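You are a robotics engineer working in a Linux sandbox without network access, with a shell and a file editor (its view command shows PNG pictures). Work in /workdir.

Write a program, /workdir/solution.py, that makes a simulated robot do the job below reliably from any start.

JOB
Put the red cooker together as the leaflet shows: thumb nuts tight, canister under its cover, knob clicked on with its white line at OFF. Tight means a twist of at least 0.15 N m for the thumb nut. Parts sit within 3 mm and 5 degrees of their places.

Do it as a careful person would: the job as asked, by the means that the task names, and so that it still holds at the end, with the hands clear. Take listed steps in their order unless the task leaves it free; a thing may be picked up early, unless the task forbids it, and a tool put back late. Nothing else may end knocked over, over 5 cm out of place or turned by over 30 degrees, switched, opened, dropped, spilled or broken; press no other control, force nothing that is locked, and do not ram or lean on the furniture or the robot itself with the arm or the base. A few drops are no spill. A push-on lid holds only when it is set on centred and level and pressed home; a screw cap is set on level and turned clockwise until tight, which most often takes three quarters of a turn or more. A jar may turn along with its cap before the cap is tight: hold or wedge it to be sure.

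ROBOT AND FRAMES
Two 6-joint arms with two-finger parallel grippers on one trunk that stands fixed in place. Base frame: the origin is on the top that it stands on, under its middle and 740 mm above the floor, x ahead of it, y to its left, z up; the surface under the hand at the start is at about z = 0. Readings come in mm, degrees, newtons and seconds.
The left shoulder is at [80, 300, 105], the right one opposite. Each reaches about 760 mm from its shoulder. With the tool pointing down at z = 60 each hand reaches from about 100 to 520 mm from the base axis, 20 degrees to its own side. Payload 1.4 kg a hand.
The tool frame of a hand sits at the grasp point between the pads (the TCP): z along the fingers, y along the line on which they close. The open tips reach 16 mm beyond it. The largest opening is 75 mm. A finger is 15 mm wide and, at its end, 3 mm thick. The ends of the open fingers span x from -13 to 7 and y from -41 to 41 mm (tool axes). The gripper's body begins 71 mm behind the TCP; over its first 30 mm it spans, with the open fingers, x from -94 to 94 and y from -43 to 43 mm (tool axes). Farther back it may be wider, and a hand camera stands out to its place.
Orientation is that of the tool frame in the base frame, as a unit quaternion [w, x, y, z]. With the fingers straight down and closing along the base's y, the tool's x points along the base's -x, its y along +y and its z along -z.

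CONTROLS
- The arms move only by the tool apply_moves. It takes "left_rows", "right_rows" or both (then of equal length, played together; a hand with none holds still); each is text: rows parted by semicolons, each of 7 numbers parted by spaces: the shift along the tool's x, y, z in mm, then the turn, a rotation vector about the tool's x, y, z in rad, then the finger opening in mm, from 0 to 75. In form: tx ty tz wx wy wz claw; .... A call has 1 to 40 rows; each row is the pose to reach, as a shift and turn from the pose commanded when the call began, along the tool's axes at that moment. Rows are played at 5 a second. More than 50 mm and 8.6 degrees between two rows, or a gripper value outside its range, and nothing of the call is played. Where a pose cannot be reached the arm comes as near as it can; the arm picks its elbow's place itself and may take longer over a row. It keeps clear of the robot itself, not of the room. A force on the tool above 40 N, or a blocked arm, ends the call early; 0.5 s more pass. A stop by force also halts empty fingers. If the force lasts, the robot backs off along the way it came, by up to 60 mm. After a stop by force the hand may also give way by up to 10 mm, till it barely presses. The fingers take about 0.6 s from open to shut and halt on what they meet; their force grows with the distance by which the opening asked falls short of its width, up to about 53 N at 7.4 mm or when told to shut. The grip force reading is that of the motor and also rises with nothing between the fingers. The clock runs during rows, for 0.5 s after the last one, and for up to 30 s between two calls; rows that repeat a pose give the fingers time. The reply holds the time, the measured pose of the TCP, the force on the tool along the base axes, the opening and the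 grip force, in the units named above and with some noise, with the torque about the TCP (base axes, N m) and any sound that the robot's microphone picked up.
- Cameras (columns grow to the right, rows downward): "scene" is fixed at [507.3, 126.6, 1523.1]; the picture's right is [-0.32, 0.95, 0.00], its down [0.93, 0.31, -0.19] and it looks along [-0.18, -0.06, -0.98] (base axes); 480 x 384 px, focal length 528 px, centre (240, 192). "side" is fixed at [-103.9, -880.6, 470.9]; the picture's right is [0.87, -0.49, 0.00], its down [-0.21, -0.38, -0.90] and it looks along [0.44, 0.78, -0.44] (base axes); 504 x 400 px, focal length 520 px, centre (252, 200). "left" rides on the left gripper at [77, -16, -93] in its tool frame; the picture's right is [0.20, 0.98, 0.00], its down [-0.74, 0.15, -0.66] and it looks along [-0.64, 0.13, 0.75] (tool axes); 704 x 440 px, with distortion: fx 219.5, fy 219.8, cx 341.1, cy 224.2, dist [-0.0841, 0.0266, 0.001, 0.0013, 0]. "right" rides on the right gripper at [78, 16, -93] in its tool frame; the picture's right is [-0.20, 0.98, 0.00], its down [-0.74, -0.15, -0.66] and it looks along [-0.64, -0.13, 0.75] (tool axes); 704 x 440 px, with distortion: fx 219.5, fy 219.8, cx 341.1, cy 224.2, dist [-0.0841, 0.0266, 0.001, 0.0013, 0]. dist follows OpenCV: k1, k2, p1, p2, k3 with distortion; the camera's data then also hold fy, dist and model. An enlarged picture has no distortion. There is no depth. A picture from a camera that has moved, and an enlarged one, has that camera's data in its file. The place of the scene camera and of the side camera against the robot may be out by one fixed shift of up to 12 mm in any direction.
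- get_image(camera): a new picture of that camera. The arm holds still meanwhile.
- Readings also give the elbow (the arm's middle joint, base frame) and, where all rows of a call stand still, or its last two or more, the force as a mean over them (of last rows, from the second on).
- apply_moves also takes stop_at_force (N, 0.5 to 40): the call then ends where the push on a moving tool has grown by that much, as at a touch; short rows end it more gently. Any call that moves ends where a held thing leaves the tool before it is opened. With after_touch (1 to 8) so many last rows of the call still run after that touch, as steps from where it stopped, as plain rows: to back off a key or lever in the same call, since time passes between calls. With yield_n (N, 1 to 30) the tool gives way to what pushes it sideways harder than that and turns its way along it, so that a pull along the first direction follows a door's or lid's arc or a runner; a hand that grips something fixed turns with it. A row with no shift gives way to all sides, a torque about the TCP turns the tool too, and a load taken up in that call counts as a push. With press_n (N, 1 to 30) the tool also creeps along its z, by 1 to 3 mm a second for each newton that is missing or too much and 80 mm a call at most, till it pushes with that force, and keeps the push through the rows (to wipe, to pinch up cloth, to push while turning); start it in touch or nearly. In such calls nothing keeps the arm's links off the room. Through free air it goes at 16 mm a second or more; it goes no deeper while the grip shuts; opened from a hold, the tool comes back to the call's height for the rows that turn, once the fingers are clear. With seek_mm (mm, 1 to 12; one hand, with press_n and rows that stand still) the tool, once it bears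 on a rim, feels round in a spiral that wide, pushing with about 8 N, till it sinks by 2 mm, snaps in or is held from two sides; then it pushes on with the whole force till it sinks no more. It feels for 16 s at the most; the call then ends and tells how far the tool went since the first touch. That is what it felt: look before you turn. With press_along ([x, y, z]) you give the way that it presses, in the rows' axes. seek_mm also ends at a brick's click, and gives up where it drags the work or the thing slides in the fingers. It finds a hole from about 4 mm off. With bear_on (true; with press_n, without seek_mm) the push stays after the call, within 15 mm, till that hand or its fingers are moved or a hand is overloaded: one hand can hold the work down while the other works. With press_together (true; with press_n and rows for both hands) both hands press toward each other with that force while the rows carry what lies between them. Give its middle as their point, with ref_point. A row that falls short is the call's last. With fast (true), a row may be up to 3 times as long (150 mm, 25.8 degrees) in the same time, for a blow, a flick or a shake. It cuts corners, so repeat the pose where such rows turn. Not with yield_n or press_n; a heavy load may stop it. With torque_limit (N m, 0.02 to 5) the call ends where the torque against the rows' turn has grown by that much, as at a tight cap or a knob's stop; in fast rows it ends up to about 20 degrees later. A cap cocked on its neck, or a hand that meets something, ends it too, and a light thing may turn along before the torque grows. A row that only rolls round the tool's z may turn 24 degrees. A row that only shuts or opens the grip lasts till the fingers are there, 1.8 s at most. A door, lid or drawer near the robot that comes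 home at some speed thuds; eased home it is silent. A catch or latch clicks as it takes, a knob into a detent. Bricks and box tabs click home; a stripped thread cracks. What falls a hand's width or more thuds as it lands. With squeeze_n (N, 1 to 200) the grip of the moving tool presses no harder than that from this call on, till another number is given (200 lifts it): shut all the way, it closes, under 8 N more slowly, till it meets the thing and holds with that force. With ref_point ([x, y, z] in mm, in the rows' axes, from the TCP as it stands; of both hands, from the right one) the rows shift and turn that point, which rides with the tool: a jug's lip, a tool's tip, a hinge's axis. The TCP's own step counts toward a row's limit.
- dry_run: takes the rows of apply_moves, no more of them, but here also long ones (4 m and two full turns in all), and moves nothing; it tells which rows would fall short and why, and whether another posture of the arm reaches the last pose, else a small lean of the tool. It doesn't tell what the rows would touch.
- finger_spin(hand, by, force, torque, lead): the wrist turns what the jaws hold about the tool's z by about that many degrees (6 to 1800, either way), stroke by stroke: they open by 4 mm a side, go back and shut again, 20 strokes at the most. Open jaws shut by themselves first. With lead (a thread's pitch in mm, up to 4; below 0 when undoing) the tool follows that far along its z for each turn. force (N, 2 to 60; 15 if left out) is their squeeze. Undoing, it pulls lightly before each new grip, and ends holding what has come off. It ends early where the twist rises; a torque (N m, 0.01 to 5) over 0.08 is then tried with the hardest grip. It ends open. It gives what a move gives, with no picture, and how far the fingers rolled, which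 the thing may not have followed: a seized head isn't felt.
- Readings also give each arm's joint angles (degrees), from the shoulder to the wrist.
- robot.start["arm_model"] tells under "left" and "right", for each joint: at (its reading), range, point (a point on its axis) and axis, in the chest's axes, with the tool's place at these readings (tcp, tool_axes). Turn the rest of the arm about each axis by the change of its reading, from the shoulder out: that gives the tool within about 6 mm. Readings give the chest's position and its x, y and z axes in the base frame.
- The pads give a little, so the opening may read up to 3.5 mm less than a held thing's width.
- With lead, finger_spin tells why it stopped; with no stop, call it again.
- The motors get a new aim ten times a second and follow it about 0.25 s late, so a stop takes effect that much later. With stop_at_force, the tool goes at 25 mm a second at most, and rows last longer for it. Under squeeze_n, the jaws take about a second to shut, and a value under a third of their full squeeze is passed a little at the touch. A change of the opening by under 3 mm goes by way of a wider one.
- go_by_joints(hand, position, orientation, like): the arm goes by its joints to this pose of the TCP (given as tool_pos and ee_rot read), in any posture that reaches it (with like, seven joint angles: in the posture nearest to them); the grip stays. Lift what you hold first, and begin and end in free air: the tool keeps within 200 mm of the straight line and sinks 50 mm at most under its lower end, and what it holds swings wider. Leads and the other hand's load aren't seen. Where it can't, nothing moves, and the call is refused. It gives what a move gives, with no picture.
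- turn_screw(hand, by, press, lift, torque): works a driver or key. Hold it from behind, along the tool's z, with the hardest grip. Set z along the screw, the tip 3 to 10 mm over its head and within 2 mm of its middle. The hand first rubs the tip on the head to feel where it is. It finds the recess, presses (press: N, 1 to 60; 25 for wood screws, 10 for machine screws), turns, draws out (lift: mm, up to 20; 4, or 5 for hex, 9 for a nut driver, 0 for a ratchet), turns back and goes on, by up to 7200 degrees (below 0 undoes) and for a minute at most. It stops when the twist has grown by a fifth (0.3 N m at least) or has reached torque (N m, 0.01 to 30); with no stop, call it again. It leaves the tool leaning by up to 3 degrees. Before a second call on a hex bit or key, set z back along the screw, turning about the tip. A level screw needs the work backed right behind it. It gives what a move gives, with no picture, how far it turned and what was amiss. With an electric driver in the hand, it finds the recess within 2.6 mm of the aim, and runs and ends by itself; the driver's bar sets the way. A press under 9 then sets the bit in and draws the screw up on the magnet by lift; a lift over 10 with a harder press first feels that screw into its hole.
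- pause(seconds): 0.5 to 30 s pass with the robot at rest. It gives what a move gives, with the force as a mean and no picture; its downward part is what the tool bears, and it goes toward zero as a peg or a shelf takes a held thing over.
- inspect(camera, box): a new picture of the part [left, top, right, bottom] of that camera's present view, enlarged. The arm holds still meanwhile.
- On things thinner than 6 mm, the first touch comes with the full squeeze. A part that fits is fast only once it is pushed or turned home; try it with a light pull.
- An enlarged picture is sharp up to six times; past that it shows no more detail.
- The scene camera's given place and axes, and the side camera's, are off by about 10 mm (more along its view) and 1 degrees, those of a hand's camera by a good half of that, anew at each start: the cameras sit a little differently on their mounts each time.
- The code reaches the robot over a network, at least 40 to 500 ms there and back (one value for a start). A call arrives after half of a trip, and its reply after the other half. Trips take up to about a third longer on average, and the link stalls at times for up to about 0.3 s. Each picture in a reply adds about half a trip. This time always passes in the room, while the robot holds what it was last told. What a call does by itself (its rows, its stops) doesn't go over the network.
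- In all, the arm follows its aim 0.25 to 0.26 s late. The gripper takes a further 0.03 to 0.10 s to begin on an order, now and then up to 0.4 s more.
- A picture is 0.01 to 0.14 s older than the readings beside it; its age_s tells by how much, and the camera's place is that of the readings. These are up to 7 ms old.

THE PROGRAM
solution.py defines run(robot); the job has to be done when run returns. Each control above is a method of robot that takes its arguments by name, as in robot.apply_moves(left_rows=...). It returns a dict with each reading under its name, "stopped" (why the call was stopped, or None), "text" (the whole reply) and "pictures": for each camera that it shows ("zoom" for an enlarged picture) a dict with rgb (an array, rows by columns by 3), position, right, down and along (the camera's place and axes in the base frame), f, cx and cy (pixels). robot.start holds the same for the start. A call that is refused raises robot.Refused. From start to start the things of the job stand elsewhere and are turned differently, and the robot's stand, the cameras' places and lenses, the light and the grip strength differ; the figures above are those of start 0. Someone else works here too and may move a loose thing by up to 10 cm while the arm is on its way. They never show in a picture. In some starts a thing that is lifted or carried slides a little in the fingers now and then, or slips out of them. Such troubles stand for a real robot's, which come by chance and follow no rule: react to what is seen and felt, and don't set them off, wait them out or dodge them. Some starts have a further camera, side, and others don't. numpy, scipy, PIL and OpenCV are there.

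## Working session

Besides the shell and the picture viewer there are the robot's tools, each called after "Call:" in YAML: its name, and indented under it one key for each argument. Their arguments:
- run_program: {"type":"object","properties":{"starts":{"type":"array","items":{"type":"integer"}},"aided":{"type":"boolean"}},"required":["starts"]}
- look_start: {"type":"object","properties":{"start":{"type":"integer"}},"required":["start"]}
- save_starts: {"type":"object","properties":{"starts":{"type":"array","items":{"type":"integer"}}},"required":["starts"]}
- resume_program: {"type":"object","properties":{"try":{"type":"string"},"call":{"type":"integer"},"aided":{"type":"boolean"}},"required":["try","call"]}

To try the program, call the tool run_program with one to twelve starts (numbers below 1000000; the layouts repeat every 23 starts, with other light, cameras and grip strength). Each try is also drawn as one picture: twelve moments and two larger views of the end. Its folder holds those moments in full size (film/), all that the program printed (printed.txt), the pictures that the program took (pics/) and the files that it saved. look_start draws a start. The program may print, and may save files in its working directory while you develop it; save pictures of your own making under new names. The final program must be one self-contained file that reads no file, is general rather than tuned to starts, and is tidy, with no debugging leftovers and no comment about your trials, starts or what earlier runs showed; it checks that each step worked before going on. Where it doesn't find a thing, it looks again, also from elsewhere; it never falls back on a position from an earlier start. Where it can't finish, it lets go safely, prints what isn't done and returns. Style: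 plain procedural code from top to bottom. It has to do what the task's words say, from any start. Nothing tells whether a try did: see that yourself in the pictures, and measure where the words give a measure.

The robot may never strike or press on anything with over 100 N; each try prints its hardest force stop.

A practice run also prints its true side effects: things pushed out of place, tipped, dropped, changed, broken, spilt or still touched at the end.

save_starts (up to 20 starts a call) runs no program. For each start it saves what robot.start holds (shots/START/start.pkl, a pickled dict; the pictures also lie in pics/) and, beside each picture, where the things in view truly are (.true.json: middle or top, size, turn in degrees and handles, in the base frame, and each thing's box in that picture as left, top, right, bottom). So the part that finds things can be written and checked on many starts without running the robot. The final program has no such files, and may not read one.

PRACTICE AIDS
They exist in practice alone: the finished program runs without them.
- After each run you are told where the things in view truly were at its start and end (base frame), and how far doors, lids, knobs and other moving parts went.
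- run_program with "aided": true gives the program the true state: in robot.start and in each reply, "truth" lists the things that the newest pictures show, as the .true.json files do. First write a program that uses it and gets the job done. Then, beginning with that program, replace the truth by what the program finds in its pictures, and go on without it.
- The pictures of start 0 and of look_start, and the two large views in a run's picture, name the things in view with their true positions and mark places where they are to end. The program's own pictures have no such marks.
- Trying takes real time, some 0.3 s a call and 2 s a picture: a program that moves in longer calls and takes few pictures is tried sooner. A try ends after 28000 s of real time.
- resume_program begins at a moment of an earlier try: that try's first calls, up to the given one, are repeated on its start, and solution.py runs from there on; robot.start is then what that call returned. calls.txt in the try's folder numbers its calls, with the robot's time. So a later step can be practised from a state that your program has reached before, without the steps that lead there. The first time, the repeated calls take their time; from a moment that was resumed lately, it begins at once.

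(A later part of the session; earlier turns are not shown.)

View /workdir/tmp/a.png

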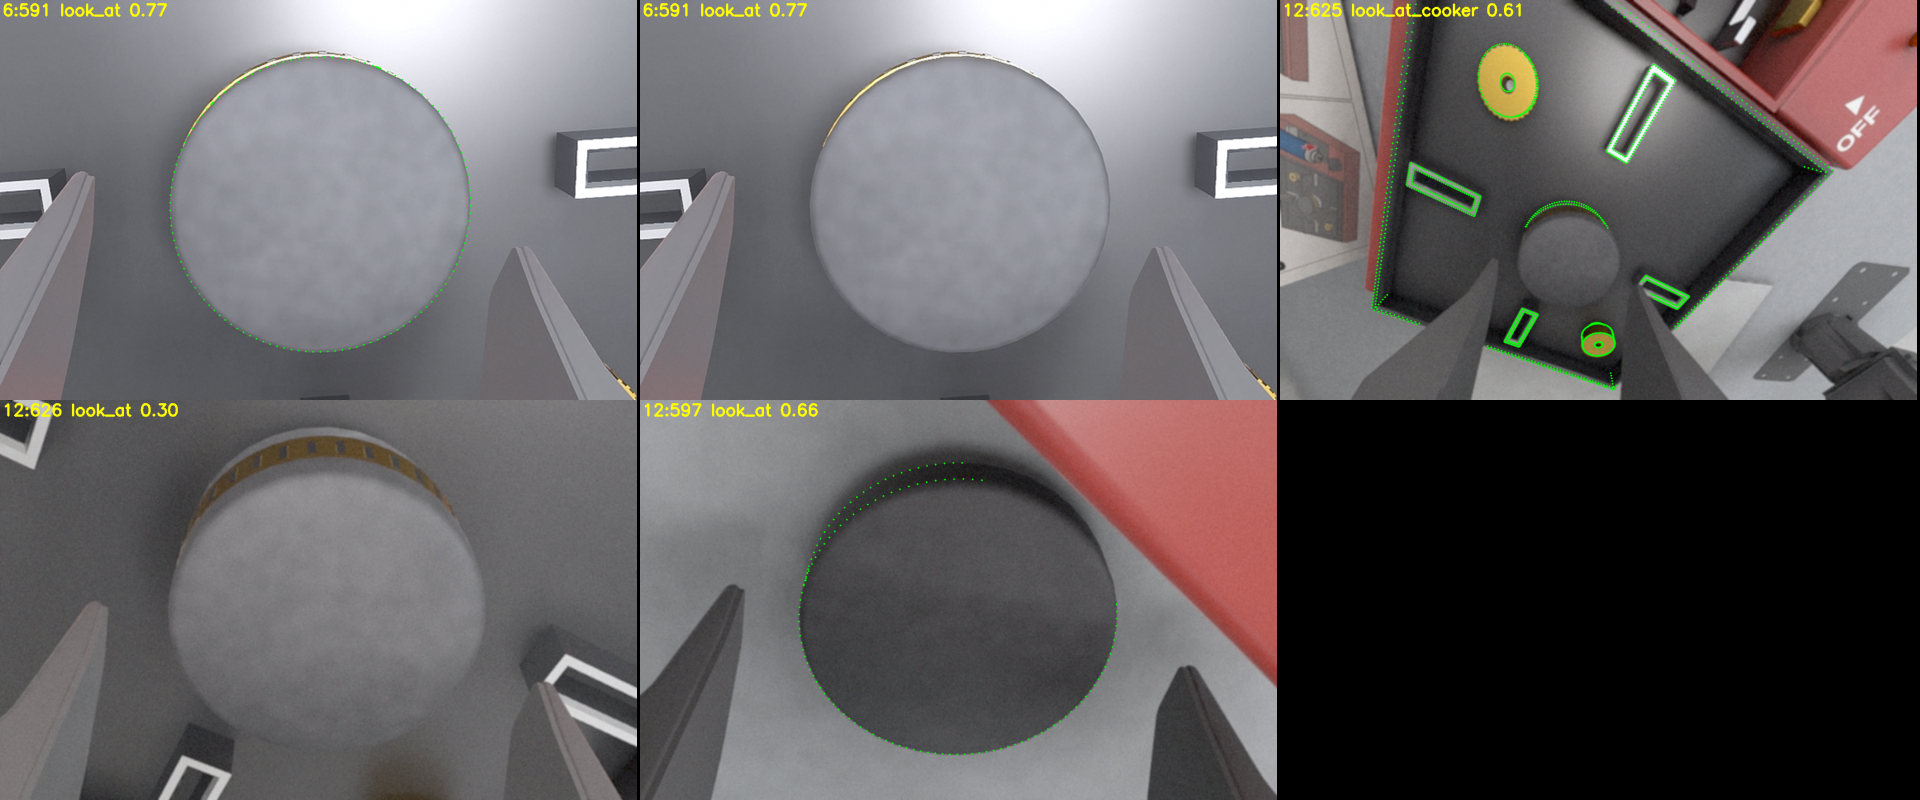

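```bash
cd /workdir; wc -l src/* dev/*.py; cat build.sh; cat src/a_geom.py src/b_fit.py
```

```text
   209 src/a_geom.py
   122 src/b_fit.py
   150 src/c_parts.py
   105 src/d_arm.py
   109 src/e_room.py
   187 src/f_move.py
   200 src/g_look.py
   161 src/h_survey.py
   177 src/i_plan.py
   399 src/j_job.py
   101 dev/ba.py
    10 dev/bi.py
    14 dev/bj.py
    72 dev/dv.py
    24 dev/e1.py
    36 dev/e2.py
    34 dev/e3.py
    30 dev/e4.py
    13 dev/e5.py
    24 dev/e6.py
    20 dev/ed.py
    11 dev/en.py
    22 dev/f1.py
    22 dev/f10.py
    19 dev/f2.py
    20 dev/f3.py
     6 dev/f4.py
    38 dev/f5.py
    10 dev/f6.py
    18 dev/f7.py
    14 dev/f8.py
    43 dev/f9.py
     7 dev/g1.py
    35 dev/g2.py
     7 dev/g3.py
    15 dev/g4.py
    29 dev/h1.py
    14 dev/h2.py
    16 dev/h3.py
    16 dev/h4.py
    27 dev/k1.py
     9 dev/k2.py
    13 dev/k3.py
    22 dev/m1.py
    16 dev/m2.py
    29 dev/m3.py
    11 dev/m4.py
     5 dev/m5.py
    13 dev/m6.py
    19 dev/m7.py
    15 dev/mont.py
    18 dev/ov.py
   423 dev/p1.py
    45 dev/p2.py
    85 dev/p3.py
    14 dev/pb.py
    45 dev/s1.py
    16 dev/sl.py
    13 dev/st.py
    13 dev/t1.py
    16 dev/t2.py
    50 dev/x0.py
    36 dev/x1.py
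    34 dev/x2.py
    18 dev/xl.py
   103 dev/z_debug.py
  3667 total
#!/bin/bash
# build.sh final | build.sh [run call [experiment.py]]
cd /workdir; cat src/[a-y]_*.py > solution.py
[ "$1" = final ] && exit
cat dev/z_debug.py >> solution.py
if [ -n "$2" ]; then echo "RESUME = ('$1', $2)" >> solution.py; else echo "RESUME = None" >> solution.py; fi
[ -n "$3" ] && cat dev/xl.py dev/$3 >> solution.py
python3 -c "import solution"
"""Puts the red table cooker together in the order of its leaflet.

Every part has an edge model that is fitted to the pictures. The scene camera finds the parts,
the hand cameras guide each grip and each insertion, and every step is checked by sight.
Lengths are in mm, angles in degrees unless they are part of a twist, poses are 4 x 4 matrices.
"""
import heapq
from types import SimpleNamespace as Record

import cv2
import numpy as np
from scipy.optimize import least_squares
from scipy.spatial import ConvexHull
from scipy.spatial.transform import Rotation

cv2.setNumThreads(1)


# ---------------------------------------------------------------- poses

EYE = np.eye(4)
UP = np.array([0.0, 0.0, 1.0])


def shift(x=0.0, y=0.0, z=0.0):
    T = EYE.copy()
    T[:3, 3] = x, y, z
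    return T


def turn(axis, degrees):
    """The turn about coordinate axis 0, 1 or 2."""
    c, s = np.cos(np.radians(degrees)), np.sin(np.radians(degrees))
    i, j = (axis + 1) % 3, (axis + 2) % 3
    T = EYE.copy()
    T[i, i], T[i, j], T[j, i], T[j, j] = c, -s, s, c
    return T


def from_twist(v):
    """The pose for a shift v[:3] and a rotation vector v[3:] in radians."""
    T = shift(*v[:3])
    T[:3, :3] = cv2.Rodrigues(np.array(v[3:6], float))[0]
    return T


def to_twist(T):
    return np.r_[T[:3, 3], Rotation.from_matrix(T[:3, :3]).as_rotvec()]


def inv(T):
    out = EYE.copy()
    out[:3, :3] = T[:3, :3].T
    out[:3, 3] = -T[:3, :3].T @ T[:3, 3]
    return out


def carry(T, points):
    return np.asarray(points, float) @ T[:3, :3].T + T[:3, 3]


def norm(v):
    return np.linalg.norm(v, axis=-1)


def unit(v):
    return v / np.maximum(norm(v), 1e-9)[..., None]


def wrap(degrees, period=360.0):
    return (degrees + period / 2) % period - period / 2


def yaw_of(T):
    return np.degrees(np.arctan2(T[1, 0] - T[0, 1], T[0, 0] + T[1, 1]))


def tilt_of(T):
    return np.degrees(np.arccos(np.clip(T[2, 2], -1, 1)))


def angle_of(T):
    return np.degrees(np.arccos(np.clip((np.trace(T[:3, :3]) - 1) / 2, -1, 1)))


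def swing(a, b):
    """The shortest turn that takes direction a to direction b."""
    axis = np.cross(a, b)
    return from_twist(np.r_[0, 0, 0, unit(axis) * np.arctan2(norm(axis), np.dot(a, b))])


# ---------------------------------------------------------------- edge models
# A model holds points on its sharp edges with their directions and spacings, its cones (whose
# outline depends on the eye) and convex hulls that hide what lies behind them. An edge is "lit"
# (1 or -1) if its left or right side is known to be the brighter one.

def model(points=(), ways=(), steps=0.0, lit=0.0, cones=(), hulls=()):
    points = np.reshape(points, (-1, 3))
    each = np.ones(len(points))
    return Record(points=points, ways=np.reshape(ways, (-1, 3)), steps=steps * each, lit=lit * each,
                  cones=list(cones), hulls=list(hulls))


def merge(*models):
    arrays = [np.concatenate([getattr(m, key) for m in models]) for key in ('points', 'ways', 'steps', 'lit')]
    return model(*arrays, [c for m in models for c in m.cones], [h for m in models for h in m.hulls])


def moved(m, T):
    back = inv(T)
    return model(carry(T, m.points), m.ways @ T[:3, :3].T, m.steps, m.lit,
                 [(T @ c[0], *c[1:]) for c in m.cones], [h @ back for h in m.hulls])


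def portion(m, keep):
    """The model with only those edges whose points pass the test."""
    k = keep(m.points)
    return model(m.points[k], m.ways[k], m.steps[k], m.lit[k], [c for c in m.cones if keep(c[0][None, :3, 3])[0]], m.hulls)


def line(a, b, step, lit=0):
    a, b = np.array(a, float), np.array(b, float)
    n = max(1, round(norm(b - a) / step))
    along = (np.arange(n)[:, None] + 0.5) / n
    return model(a + along * (b - a), np.tile(unit(b - a), (n, 1)), step, lit)


def loop(outline, z, step, lit=0):
    return merge(*[line([*a, z], [*b, z], step, lit) for a, b in zip(outline, np.roll(outline, -1, 0))])


def solid(outline, z0, z1):
    """A prism without edges, over a convex outline that runs counter-clockwise."""
    a = np.array(outline, float)
    out = unit(np.roll(a, -1, 0) - a) @ [[0, -1], [1, 0]]
    sides = np.c_[out, np.zeros(len(a)), -(out * a).sum(1)]
    return model(hulls=[np.r_[sides, [[0, 0, 1, -z1], [0, 0, -1, z0]]]])


def cage(outline, z0, z1, step):
    return merge(loop(outline, z0, step), loop(outline, z1, step), *[line([*p, z0], [*p, z1], step) for p in outline])


def prism(outline, z0, z1, step):
    return merge(solid(outline, z0, z1), cage(outline, z0, z1, step))


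def rect(x0, x1, y0, y1):
    return [(x0, y0), (x1, y0), (x1, y1), (x0, y1)]


def walls(x0, x1, y0, y1, thick, z0, z1, step):
    """Four walls inside a rectangle."""
    inner = x0 + thick, x1 - thick, y0 + thick, y1 - thick
    sides = (x0, inner[0], y0, y1), (inner[1], x1, y0, y1), (x0, x1, y0, inner[2]), (x0, x1, inner[3], y1)
    return merge(cage(rect(x0, x1, y0, y1), z0, z1, step), cage(rect(*inner), z0, z1, step),
                 *[solid(rect(*side), z0, z1) for side in sides])


def circle(r, z, step):
    n = max(8, round(2 * np.pi * r / step))
    a = np.arange(n) * 2 * np.pi / n
    return model(np.c_[r * np.cos(a), r * np.sin(a), np.full(n, z)], np.c_[-np.sin(a), np.cos(a), np.zeros(n)], step)


def cone(r0, z0, r1, z1, step, rims=(0, 1)):
    a = np.arange(20) * np.pi / 10
    slope = (r1 - r0) / (z1 - z0)
    sides = np.c_[np.cos(a), np.sin(a), np.full(20, -slope), np.full(20, slope * z0 - 0.987 * r0)]
    body = model(cones=[(EYE, r0, z0, r1, z1, step)], hulls=[np.r_[sides, [[0, 0, 1, -z1], [0, 0, -1, z0]]]])
    return merge(body, *[circle(*((r0, z0), (r1, z1))[k], step) for k in rims])


def hull(points):
    return model(hulls=[np.unique(ConvexHull(points).equations.round(6), axis=0)])


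def rounded(x0, x1, y0, y1, z0, z1, r, step):
    """A box with rounded edges: these show only where they form its outline."""
    middle, half = np.array([x0 + x1, y0 + y1, z0 + z1]) / 2, np.array([x1 - x0, y1 - y0, z1 - z0]) / 2 - r
    signs = np.array([[x, y, z] for x in (-1, 1) for y in (-1, 1) for z in (-1, 1)])
    box = hull([middle + s * (half + r * axis) for s in signs for axis in np.eye(3)])
    box.cones = [(shift(*(middle + s * half)) @ swing(UP, np.eye(3)[k]), r, 0, r, 2 * half[k], step)
                 for k in range(3) for s in signs if s[k] < 0 and (k == 2 or s[2] > 0)]
    return box


def edges_from(m, eye):
    """The model's sharp edges together with its cones' outlines as seen from the eye."""
    lines = [m]
    for T, r0, z0, r1, z1, step in m.cones:
        x, y, z = carry(inv(T), eye)
        ratio = (r0 + (r1 - r0) * (z - z0) / (z1 - z0)) / max(np.hypot(x, y), 1e-6)
        if abs(ratio) < 1:
            for a in np.arctan2(y, x) + np.arccos(ratio) * np.array([1, -1]):
                ends = carry(T, [[r * np.cos(a), r * np.sin(a), h] for r, h in ((r0, z0), (r1, z1))])
                lines.append(line(*ends, step))
    return merge(*lines)


def hidden(hulls, points, eye, skin=0.15):
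    """Which points lie behind one of the hulls."""
    out = np.zeros(len(points), bool)
    for planes in hulls:
        a = planes[:, :3] @ points.T + planes[:, 3:] + skin
        b = (planes[:, :3] @ eye + planes[:, 3] + skin)[:, None]
        t = a / (a - b + 1e-12)
        out |= np.where(a > b, t, 0).max(0, initial=0) < np.where(a <= b, t, 1).min(0, initial=1)
    return out


# ---------------------------------------------------------------- pictures and model fitting

def make_view(picture):
    """A picture without distortion, with the camera's pose as the robot gives it."""
    T = shift(*picture['position'])
    T[:3, :3] = Rotation.from_matrix(np.c_[picture['right'], picture['down'], picture['along']]).as_matrix()
    rgb = np.ascontiguousarray(picture['rgb'])
    return Record(rgb=rgb, T=T, f=picture['f'], centre=np.array([picture['cx'], picture['cy']]) - 0.5,
                  size=np.array(rgb.shape[1::-1]), slopes={})


def project(view, points):
    """Pixels of points given in the camera's frame."""
    return view.centre + view.f * points[..., :2] / np.maximum(points[..., 2:], 1e-3)


def slopes(view, blur):
    """Per pixel: the colour gradient's outer product in units of the grain, and the brightness gradient."""
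    if blur not in view.slopes:
        smooth = cv2.GaussianBlur(np.sqrt(view.rgb.astype(np.float32) + 4), (0, 0), blur)
        gx, gy = cv2.Scharr(smooth, -1, 1, 0), cv2.Scharr(smooth, -1, 0, 1)
        ones = np.ones((1, 3), np.float32)
        tensor = cv2.merge([cv2.transform(a * b, ones) for a, b in ((gx, gx), (gx, gy), (gy, gy))])
        grain = np.median(tensor[::3, ::3, 0] + tensor[::3, ::3, 2]) + (0.6 / blur) ** 2
        view.slopes[blur] = tensor / np.float32(grain), cv2.merge([cv2.transform(g, ones) for g in (gx, gy)])
    return view.slopes[blur]


def edge_strength(view, blur, pixels, normals, lit):
    """How steep the picture is across each normal at the pixels, and how well that marks an edge (0 to 1)."""
    t, g = [cv2.remap(layer, pixels.astype(np.float32), None, cv2.INTER_LINEAR) for layer in slopes(view, blur)]
    nx, ny = normals[:, :1].astype(np.float32), normals[:, 1:].astype(np.float32)
    across = np.maximum(t[..., 0] * nx * nx + 2 * t[..., 1] * nx * ny + t[..., 2] * ny * ny, 0)
    aligned = np.square(np.square(across / (t[..., 0] + t[..., 2] + 1e-6)))
    right_way = lit[:, None] * (g[..., 0] * nx + g[..., 1] * ny) <= 0
    return np.sqrt(across), across / (across + 25) * aligned * right_way


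def visible_edges(view, m, T, blockers=()):
    """The edge points of a model at pose T in the camera's frame that show, past the blockers' hulls."""
    eye = inv(T)[:3, 3]
    e = edges_from(m, eye)
    seen = carry(T, e.points)
    pixels = project(view, seen)
    along = project(view, seen + 0.1 * e.ways @ T[:3, :3].T) - pixels
    k = np.flatnonzero((seen[:, 2] > 25) & (pixels > 3).all(1) & (pixels < view.size - 4).all(1))
    k = k[~hidden(m.hulls, e.points[k], eye)]
    k = k[~hidden(blockers, seen[k], np.zeros(3))]
    return Record(points=e.points[k], pixels=pixels[k], normals=unit(along[k]) @ [[0, 1], [-1, 0]],
                  weights=np.minimum(1, 10 * norm(along[k]) * e.steps[k] / 4), lit=e.lit[k])


def edge_peaks(view, edges, reach, blur):
    """The best few edges in the picture across each model edge: their offsets in pixels and their worth."""
    spacing = max(1.0, blur * 0.7)
    offsets = np.arange(-np.ceil(reach / spacing) - 1, np.ceil(reach / spacing) + 2) * spacing
    steep, worth = edge_strength(view, blur, edges.pixels[:, None] + offsets[:, None] * edges.normals[:, None],
                                 edges.normals, edges.lit)
    before, here, after = steep[:, :-2], steep[:, 1:-1], steep[:, 2:]
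    worth = worth[:, 1:-1] * ((here > before) & (here >= after))
    places = offsets[1:-1] + spacing * np.clip(0.5 * (after - before) / (2 * here - before - after + 1e-6), -1, 1)
    best = np.argsort(-worth, axis=1)[:, :4]
    return np.take_along_axis(places, best, 1), np.take_along_axis(worth, best, 1)


def match(view, m, T, blockers=(), reach=1.5):
    """The share of the model's visible edges that the picture confirms."""
    edges = visible_edges(view, m, T, blockers)
    if len(edges.points) < 8:
        return 0.0
    places, worth = edge_peaks(view, edges, 2 * reach, 1.2)
    return float(np.average((worth * np.exp(-0.5 * (places / reach) ** 2)).max(1), weights=edges.weights))


def slide(view, m, T, reach, blockers=(), count=1):
    """Swing the model about the camera, by up to reach pixels, to where its edges match best."""
    edges = visible_edges(view, m, T, blockers)
    if len(edges.points) < 8:
        return [(0.0, T)]
    blur = 1.2 if reach <= 24 else 2.0 if reach <= 60 else 3.5
    grid = np.arange(-(reach // (1.3 * blur)), reach // (1.3 * blur) + 1) * 1.3 * blur
    shifts = np.stack(np.meshgrid(grid, grid), -1).reshape(-1, 2)
    k = np.unique(np.linspace(0, len(edges.points) - 1, 250).astype(int))
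    worth = edge_strength(view, blur, edges.pixels[k, None] + shifts, edges.normals[k], edges.lit[k])[1]
    scores = (edges.weights[k] @ worth / edges.weights[k].sum()).reshape(len(grid), -1)
    peaks = np.where(scores >= cv2.dilate(scores, np.ones((3, 3))), scores, 0).ravel()
    middle = edges.pixels.mean(0) - view.centre
    return [(peaks[i], swing(np.r_[middle, view.f], np.r_[middle + shifts[i], view.f]) @ T)
            for i in np.argsort(-peaks)[:count]]


def stiffness(mm, degrees):
    """The information matrix of a twist known to within so many mm and degrees (one value or three of each)."""
    return np.diag(np.r_[np.ones(3) * mm, np.radians(np.ones(3) * degrees)] ** -2.0)


def refine(view, m, T, reaches=(12, 6, 3), blockers=(), prior=None, trust=None):
    """Fit the model's pose in the camera's frame to the edges. Gives the pose and its information matrix."""
    prior = T if prior is None else prior
    trust = stiffness(20, 10) if trust is None else trust
    normal_matrix = np.zeros((6, 6))
    for reach in reaches:
        edges = visible_edges(view, m, T, blockers)
        if len(edges.points) < 8:
            break
        places, worth = edge_peaks(view, edges, reach, 2.0 if reach > 8 else 1.2)
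        for spread in reach * np.array([0.6, 0.5, 0.4, 0.33, 0.28]):
            seen = carry(T, edges.points)
            misses = places - ((project(view, seen) - edges.pixels) * edges.normals).sum(1)[:, None]
            votes = worth * np.exp(-0.5 * (misses / spread) ** 2)
            total = votes.sum(1)
            miss = (votes * misses).sum(1) / (total + 1e-9)
            weight = edges.weights * total / (total + 0.25) / (1.5 + spread) ** 2
            pull = view.f / seen[:, 2:] * np.c_[edges.normals, -(edges.normals * seen[:, :2]).sum(1) / seen[:, 2]]
            pull = pull @ T[:3, :3]
            J = np.c_[pull, np.cross(edges.points, pull)]
            normal_matrix = J.T @ (J * weight[:, None])
            T = T @ from_twist(np.linalg.solve(normal_matrix + trust,
                                               J.T @ (weight * miss) + trust @ to_twist(inv(T) @ prior)))
    return T, normal_matrix
```

```bash
cd /workdir; cat src/c_parts.py src/d_arm.py
```

```text
# ---------------------------------------------------------------- the parts

BOARD = 8.0
DECK = 60.0
FLOOR = DECK + 3
STUDS = [(62, 62), (-62, -62)]
BAY = shift(158.8, 30.7)
SPINDLE = shift(159, -93)
ROUND = 15
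LEANS = np.arange(-65, 71, 5)


def peg(r, z0, z1, tip_r, taper):
    return merge(cone(r, z0, r, z1 - taper, 1, (0,)), cone(r, z1 - taper, tip_r, z1, 1, (1,)))


def pegs_shape():
    return merge(peg(8.9, 62, 81.8, 6.5, 4.8), *[moved(peg(3, 62, 72.4, 2, 3.1), shift(*xy)) for xy in STUDS])


def cooker_shape():
    yoke = [prism(rect(x0, x1, -66.7, -61.8), 11, z, 2)
            for x0, x1, z in ((-27.6, -17.7, 43.5), (-17.7, 17.7, 23.3), (17.7, 27.6, 43.5))]
    bay = merge(walls(-46.8, 46.8, -90.7, 90.7, 3.5, 11, 71.7, 3), prism(rect(-19.8, 19.8, 79.2, 87.2), 11, 37.8, 2), *yoke)
    valve = merge(rounded(-47.1, 46.6, -30, 32.9, 8, 72.6, 5.2, 3), peg(3, 72.6, 82.8, 1.8, 2.8),
                  loop([(-30, -5.1), (-23, 0), (-30, 5.1)], 72.8, 1))
    return merge(rounded(-111.5, 112, -122.6, 122.6, 8, 62, 5.2, 3), walls(-111, 111, -111, 111, 3.1, 62, 67.7, 3),
                 pegs_shape(), moved(bay, BAY), moved(valve, SPINDLE))


def pan_shape():
    outer = rect(58.4, 97.6, -6.6, 6.6)
    socket = merge(solid(outer, 3, 17), loop(outer, 17, 1.2, 1), loop(rect(60.8, 95.2, -4.2, 4.2), 17, 1.2, -1))
    return merge(walls(-105, 105, -105, 105, 2, 0, 22, 3), solid(rect(-105, 105, -105, 105), 0, 3), circle(11.4, 3, 1.5),
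                 *[moved(circle(4.3, 3, 1.2), shift(*xy)) for xy in STUDS],
                 *[moved(socket, turn(2, a)) for a in (0, 90, 180, 270)])


def nut_shape():
    return merge(cone(13, 7, 13, 18, 1), cone(8, 0, 8, 7, 1), circle(3.25, 18, 0.7), circle(3.25, 0, 0.7))


def base_shape():
    return merge(cone(22.1, 0, 22.1, 9, 1.5), cone(28, 9, 28, 18, 1.5), cone(18, 18, 18, 23.5, 1.5),
                 cone(18, 23.5, 16.5, 25, 1.5, (1,)), circle(9.5, 25, 1.2), circle(9.5, 0, 1.2))


def ring_shape():
    return merge(cone(29, 0, 29, 14, 1.5), circle(18.55, 14, 1.5), circle(18.55, 0, 1.5))


def cap_shape():
    return merge(cone(17.5, 0, 17.5, 8.5, 1.5), cone(29, 8.5, 29, 16, 1.5))


def prong_shape():
    blade = prism([(-2, 0), (26, 0), (28, 2), (28, 46), (22, 52), (-4, 52), (-4, 2)], -2.95, 2.95, 1.2)
    arm = prism([(-28, 44), (-4, 31), (-4, 52), (-28, 52)], -2.95, 2.95, 1.2)
    m = merge(blade, arm)
    real = (abs(m.points[:, 0] + 4) > 0.1) | (m.points[:, 1] < 31)
    return moved(model(m.points[real], m.ways[real], 1.2, hulls=m.hulls), turn(0, 90))


def knob_shape():
    return merge(cone(19, 0, 16, 11.2, 1.2), rounded(-17.9, 17.9, -5.8, 5.8, 9.2, 26.2, 2.5, 1),
                 loop(rect(-17, -3, -1.5, 1.5), 26.4, 0.6, 1))


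def canister_shape():
    return moved(merge(cone(25, -45.7, 25, 70.4, 2), cone(25, 70.4, 24, 77.5, 2, ()), circle(25, 37.9, 2), circle(25, 54.4, 2),
                       cone(25, -48.5, 25, -45.7, 2, ()), cone(18.2, -58.5, 25, -48.5, 2, ()),
                       cone(15.2, -69.4, 15.2, -58.5, 1.5, (0,)), cone(2, -77.5, 2, -69.4, 1)), turn(0, -90))


def cover_shape():
    return merge(prism(rect(-47, 47, -91, 91), 6, 8.4, 3), solid(rect(-42, 42, -86, 86), 0, 6),
                 rounded(-5.8, 5.8, -27.8, 27.8, 7.4, 26, 3, 1.2))


def all_round(T, step):
    return [turn(2, a) @ T for a in range(0, 360, step)]


def both_ways(*poses):
    return [T @ turn(2, a) for T in poses for a in (0, 180)]


def grip_at(pinch, lean):
    """The tool's pose with the pads' middle at the pinch, closing along its y, the tips equally low at any lean."""
    T = turn(1, 180 - lean) @ shift(1, 0, -9.5)
    lowest = carry(T, [[6.1, 0, 15.2], [0.5, 0, 16], [-5.1, 0, 15.2]])[:, 2].min()
    return pinch @ shift(z=-6.5 - lowest) @ T


def kind(name, shape, paint, period, count=1, lies=(), proof=0.47, guide=None, play=0.0, entry=0.0, peek=0.0, tip=0, pinches=()):
    """What is known of a part. Turned about its z by the period it looks the same. It also lies rolled about its x.

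    It counts as found if the share proof of its edges shows. The guide is the part that centres it. It is lined up
    at the height peek over its seat and engages at the height entry. The fingers open by play to let go of it.
    Let go of with up to tip degrees of lean, it rights itself. Its pinches come in groups, each with its width
    there, the best first.
    """
    middle = (shape.points.min(0) + shape.points.max(0)) / 2
    corners = shape.points[ConvexHull(shape.points).vertices]
    rests = [turn(0, roll) @ shift(*-middle) for roll in (0, *lies)]
    grips = [(grip_at(pinch, lean), width, ((lean - 8) / 22) ** 2 + rank)
             for rank, (width, group) in enumerate(pinches) for pinch in group for lean in LEANS]
    return Record(name=name, shape=shape, paint=paint, period=period, count=count, proof=proof, guide=guide, play=play,
                  entry=entry, peek=peek or entry + 12, tip=tip, middle=middle, corners=corners,
                  radius=norm(corners - middle).max(), rests=[shift(z=-carry(T, corners)[:, 2].min()) @ T for T in rests],
                  spins=np.array(all_round(EYE, period)), grips=np.array([g[0] for g in grips]),
                  widths=np.array([g[1] for g in grips]), dislike=np.array([g[2] for g in grips]))


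def from_aside(height, rolls, out=0.0):
    """Pinches along a part's x, for when it lies rolled about that axis."""
    return both_ways(*[shift(z=height) @ turn(0, -roll) @ shift(z=out) @ ACROSS for roll in rolls])


ACROSS = turn(2, 90)
COOKER = kind('cooker', cooker_shape(), 'red', 360, proof=0.3)
PAN = kind('drip pan', pan_shape(), 'black', 180, guide=COOKER, play=12, entry=13, peek=16,
           pinches=[(2, both_ways(*[turn(2, a) @ shift(x, 104, 14.5) for a in (0, 90) for x in (-26, 26)]))])
NUT = kind('thumb nut', nut_shape(), 'brass', ROUND, count=2, lies=(90, 180, 54), guide=COOKER, play=14, entry=9.5, tip=25,
           pinches=[(26, [shift(z=13)]), (26, [shift(z=12.5) @ turn(1, roll) for roll in (90, -90)])])
BASE = kind('burner base', base_shape(), 'steel', ROUND, guide=COOKER, play=12, entry=19, pinches=[(56, [shift(z=13.5)])])
RING = kind('flame ring', ring_shape(), 'brass', ROUND, guide=BASE, play=12, entry=7, pinches=[(58, [shift(z=10.5)])])
CAP = kind('burner cap', cap_shape(), 'black', ROUND, guide=RING, play=12, entry=9, pinches=[(58, [shift(z=14.5)])])
PRONG = kind('pot prong', prong_shape(), 'black', 360, count=4, lies=(90, -90), proof=0.58, guide=PAN, play=12, entry=14,
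             pinches=[(5.9, both_ways(shift(11, 0, 38))), (5.9, both_ways(shift(0, 0, 40), shift(-10, 0, 44))),
                      (56, from_aside(45, (90, -90), 5))])
KNOB = kind('control knob', knob_shape(), 'black', 360, lies=(110, -110, 180), guide=COOKER, play=14, entry=10, tip=40,
            pinches=[(11.6, both_ways(shift(z=20))), (35.8, from_aside(20, (0,))), (35.8, from_aside(17, (90, -90)))])
CANISTER = kind('gas canister', canister_shape(), 'blue', 360, guide=COOKER, play=6, entry=28, peek=70,
                pinches=[(50, both_ways(*[shift(0, y, 2) @ ACROSS for y in ys])) for ys in ([8], [-20, 36])])
COVER = kind('canister cover', cover_shape(), 'red', 180, guide=COOKER, play=14, entry=6,
             pinches=[(11.6, [shift(z=18) @ ACROSS]), (55.6, [shift(z=18)])])

# The steps of the leaflet: each part with its seats in the cooker's frame.
STEPS = [(PAN, [shift(z=DECK)]),
         (NUT, [shift(*xy, FLOOR) for xy in STUDS]),
         (BASE, [shift(z=FLOOR)]),
         (RING, [shift(z=FLOOR + 18)]),
         (CAP, [shift(z=FLOOR + 23.5)]),
         (PRONG, all_round(shift(66, 0, FLOOR), 90)),
         (KNOB, [SPINDLE @ shift(z=73.5)]),
         (CANISTER, [BAY @ shift(z=37.5)]),
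         (COVER, [BAY @ shift(z=66)])]


# ---------------------------------------------------------------- the arms' kinematics and bulk

LOWEST = np.array([-148.0, -88, 14, -88, 2, -118])
HIGHEST = np.array([148.0, 118, 175, 88, 178, 118])
READY = np.array([0.0, 25, 73, 82, 90, 0])  # about here the tool's position reads truest


def links(side, q):
    """The frames of the shoulder, the elbow, the forearm's end, the wrist and the tool. Side is 1 (left) or -1."""
    shoulder = shift(60, 300 * side, 105) @ turn(2, -side * q[0]) @ shift(20) @ turn(1, q[1])
    elbow = shoulder @ shift(z=264) @ turn(1, q[2])
    forearm = elbow @ shift(-60, 0, 245) @ turn(1, q[3])
    wrist = forearm @ shift(z=73.3) @ turn(0, -side * (q[4] - 90))
    return shoulder, elbow, forearm, wrist, wrist @ turn(2, -side * q[5]) @ shift(44, 0, 167)


def joints_for(side, T):
    """The joint angles for one tool pose or a stack of them. Beyond reach the elbow's angle leaves its range."""
    x, y, z = np.moveaxis(T[..., :3, 3] - T[..., :3, :3] @ [44, 0, 167] - [60, 300 * side, 105], -1, 0)
    bearing = np.arctan2(y, x)
    cos, sin = np.cos(bearing)[..., None], np.sin(bearing)[..., None]
    out, across = cos * T[..., 0, :3] + sin * T[..., 1, :3], cos * T[..., 1, :3] - sin * T[..., 0, :3]
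    pitch = np.arctan2(out[..., 2], T[..., 2, 2]) % (2 * np.pi)
    r, h = np.hypot(x, y) - 20 - 73.3 * np.sin(pitch), z - 73.3 * np.cos(pitch)
    stretch = (r * r + h * h - 264 ** 2 - 252.24 ** 2) / (2 * 264 * 252.24)
    bend = np.arccos(np.clip(stretch, -1, 1))
    lift = np.arctan2(r, h) - np.arctan2(252.24 * np.sin(bend), 264 + 252.24 * np.cos(bend))
    elbow = bend + np.arctan2(60, 245) - np.maximum(stretch - 1, 0)
    return np.degrees(np.stack([-side * bearing, lift, elbow, pitch - lift - elbow,
                                np.pi / 2 + side * np.arcsin(np.clip(across[..., 2], -1, 1)),
                                -side * np.arctan2(across[..., 0], across[..., 1])], -1))


def leeway(q):
    """How far each joint stays from the ends of its range."""
    return np.minimum(q - LOWEST, HIGHEST - q)


def folded(bearing):
    return np.array([bearing, -55, 138, 25, 90, 0.0])


def finger_edges(gap):
    corners = [((6.1, 0, 15.4), (6.5, 0, -12)), ((6.1, 0, 15.4), (-5.1, 0, 15.3)), ((-5.1, 0, 15.3), (-21, 0, -4.9)),
               ((6.5, 2.95, 15.4), (6.8, 7.7, -11.8)), ((6.8, 7.7, -11.8), (7.1, 19.4, -40))]
    return merge(*[line(*(np.array(pair) + [0, gap / 2, 0]) * [1, s, 1], 0.8) for pair in corners for s in (1, -1)])


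def finger_hulls(gap):
    """The fingers and the gripper's body, a little oversize, as things that hide others."""
    tip = np.array([[x, y, z] for z, back, thick in ((17, -7, 4), (-13, -29, 9)) for x in (back, 8) for y in (-1, thick)])
    root = np.array([[x, y, z] for z, back, thick in ((-11, -27, 9), (-60, -90, 31)) for x in (back, 8) for y in (-1, thick)])
    return merge(*[hull((piece + [0, gap / 2, 0]) * [1, s, 1]) for piece in (tip, root) for s in (1, -1)],
                 solid(rect(-110, 12, -gap / 2 - 34, gap / 2 + 34), -100, -55))


def beads(a, b, count):
    """Balls (x, y, z, radius) in a row."""
    return np.linspace(a, b, count)


def hand_balls(side, gap):
    finger = np.r_[beads([4.3, 1.6, 13.5, 2.5], [2, 4, -12, 5], 6), beads([0, 6, -23, 7], [-4, 12, -50, 13], 3),
                   beads([-3.6, 1.6, 13.5, 2.5], [-32, 6, -28, 7], 9), beads([-44, 9, -38, 10], [-95, 11, -56, 13], 5),
                   beads([-5, 13, -63, 15], [-65, 13, -63, 15], 3)]
    finger[:, 1] += gap / 2
    body = [[x, y, -82, 24] for x in (-15, -44, -73) for y in (-22, 22)]
    return np.r_[finger, finger * [1, -1, 1, 1], body, beads([-44, 0, -110, 38], [-44, 0, -190, 38], 3),
                 beads([10, -5 * side, -116, 16], [82, -16 * side, -99, 25], 3)]


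def placed_balls(T, balls):
    return np.c_[carry(T, balls[:, :3]), balls[:, 3]]


def arm_balls(side, q, hand):
    """Balls that cover the foot and the upper arm, the forearm, and the hand."""
    shoulder, elbow, forearm, _, tool = links(side, q)
    return (np.r_[beads([60, 300 * side, 20, 42], [60, 300 * side, 60, 42], 2),
                  placed_balls(shoulder, np.r_[[[4, 0, 0, 62]], beads([0, 0, 40, 37], [0, 0, 264, 37], 7)])],
            np.r_[placed_balls(elbow, beads([-50, 0, 0, 45], [-60, 0, 245, 40], 6)),
                  placed_balls(forearm, np.array([[-68.0, 0, 66, 48]]))],
            placed_balls(tool, hand))


def wrapped(balls):
    """A convex hull round some balls."""
    out = unit(np.delete(np.indices((3, 3, 3)).reshape(3, -1).T - 1.0, 13, 0))
    return model(hulls=[np.c_[out, -(out @ balls[:, :3].T + balls[:, 3]).max(1)]])


def bundle(hulls):
    """Convex hulls packed for clearance."""
    return np.concatenate(hulls), np.cumsum([0] + [len(h) for h in hulls[:-1]])


def clearance(balls, packed):
    planes, firsts = packed
    return (np.maximum.reduceat(planes[:, :3] @ balls[:, :3].T + planes[:, 3:], firsts) - balls[:, 3]).min()


def separation(a, b):
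    return (norm(a[:, None, :3] - b[:, :3]) - a[:, 3:] - b[:, 3]).min()
```

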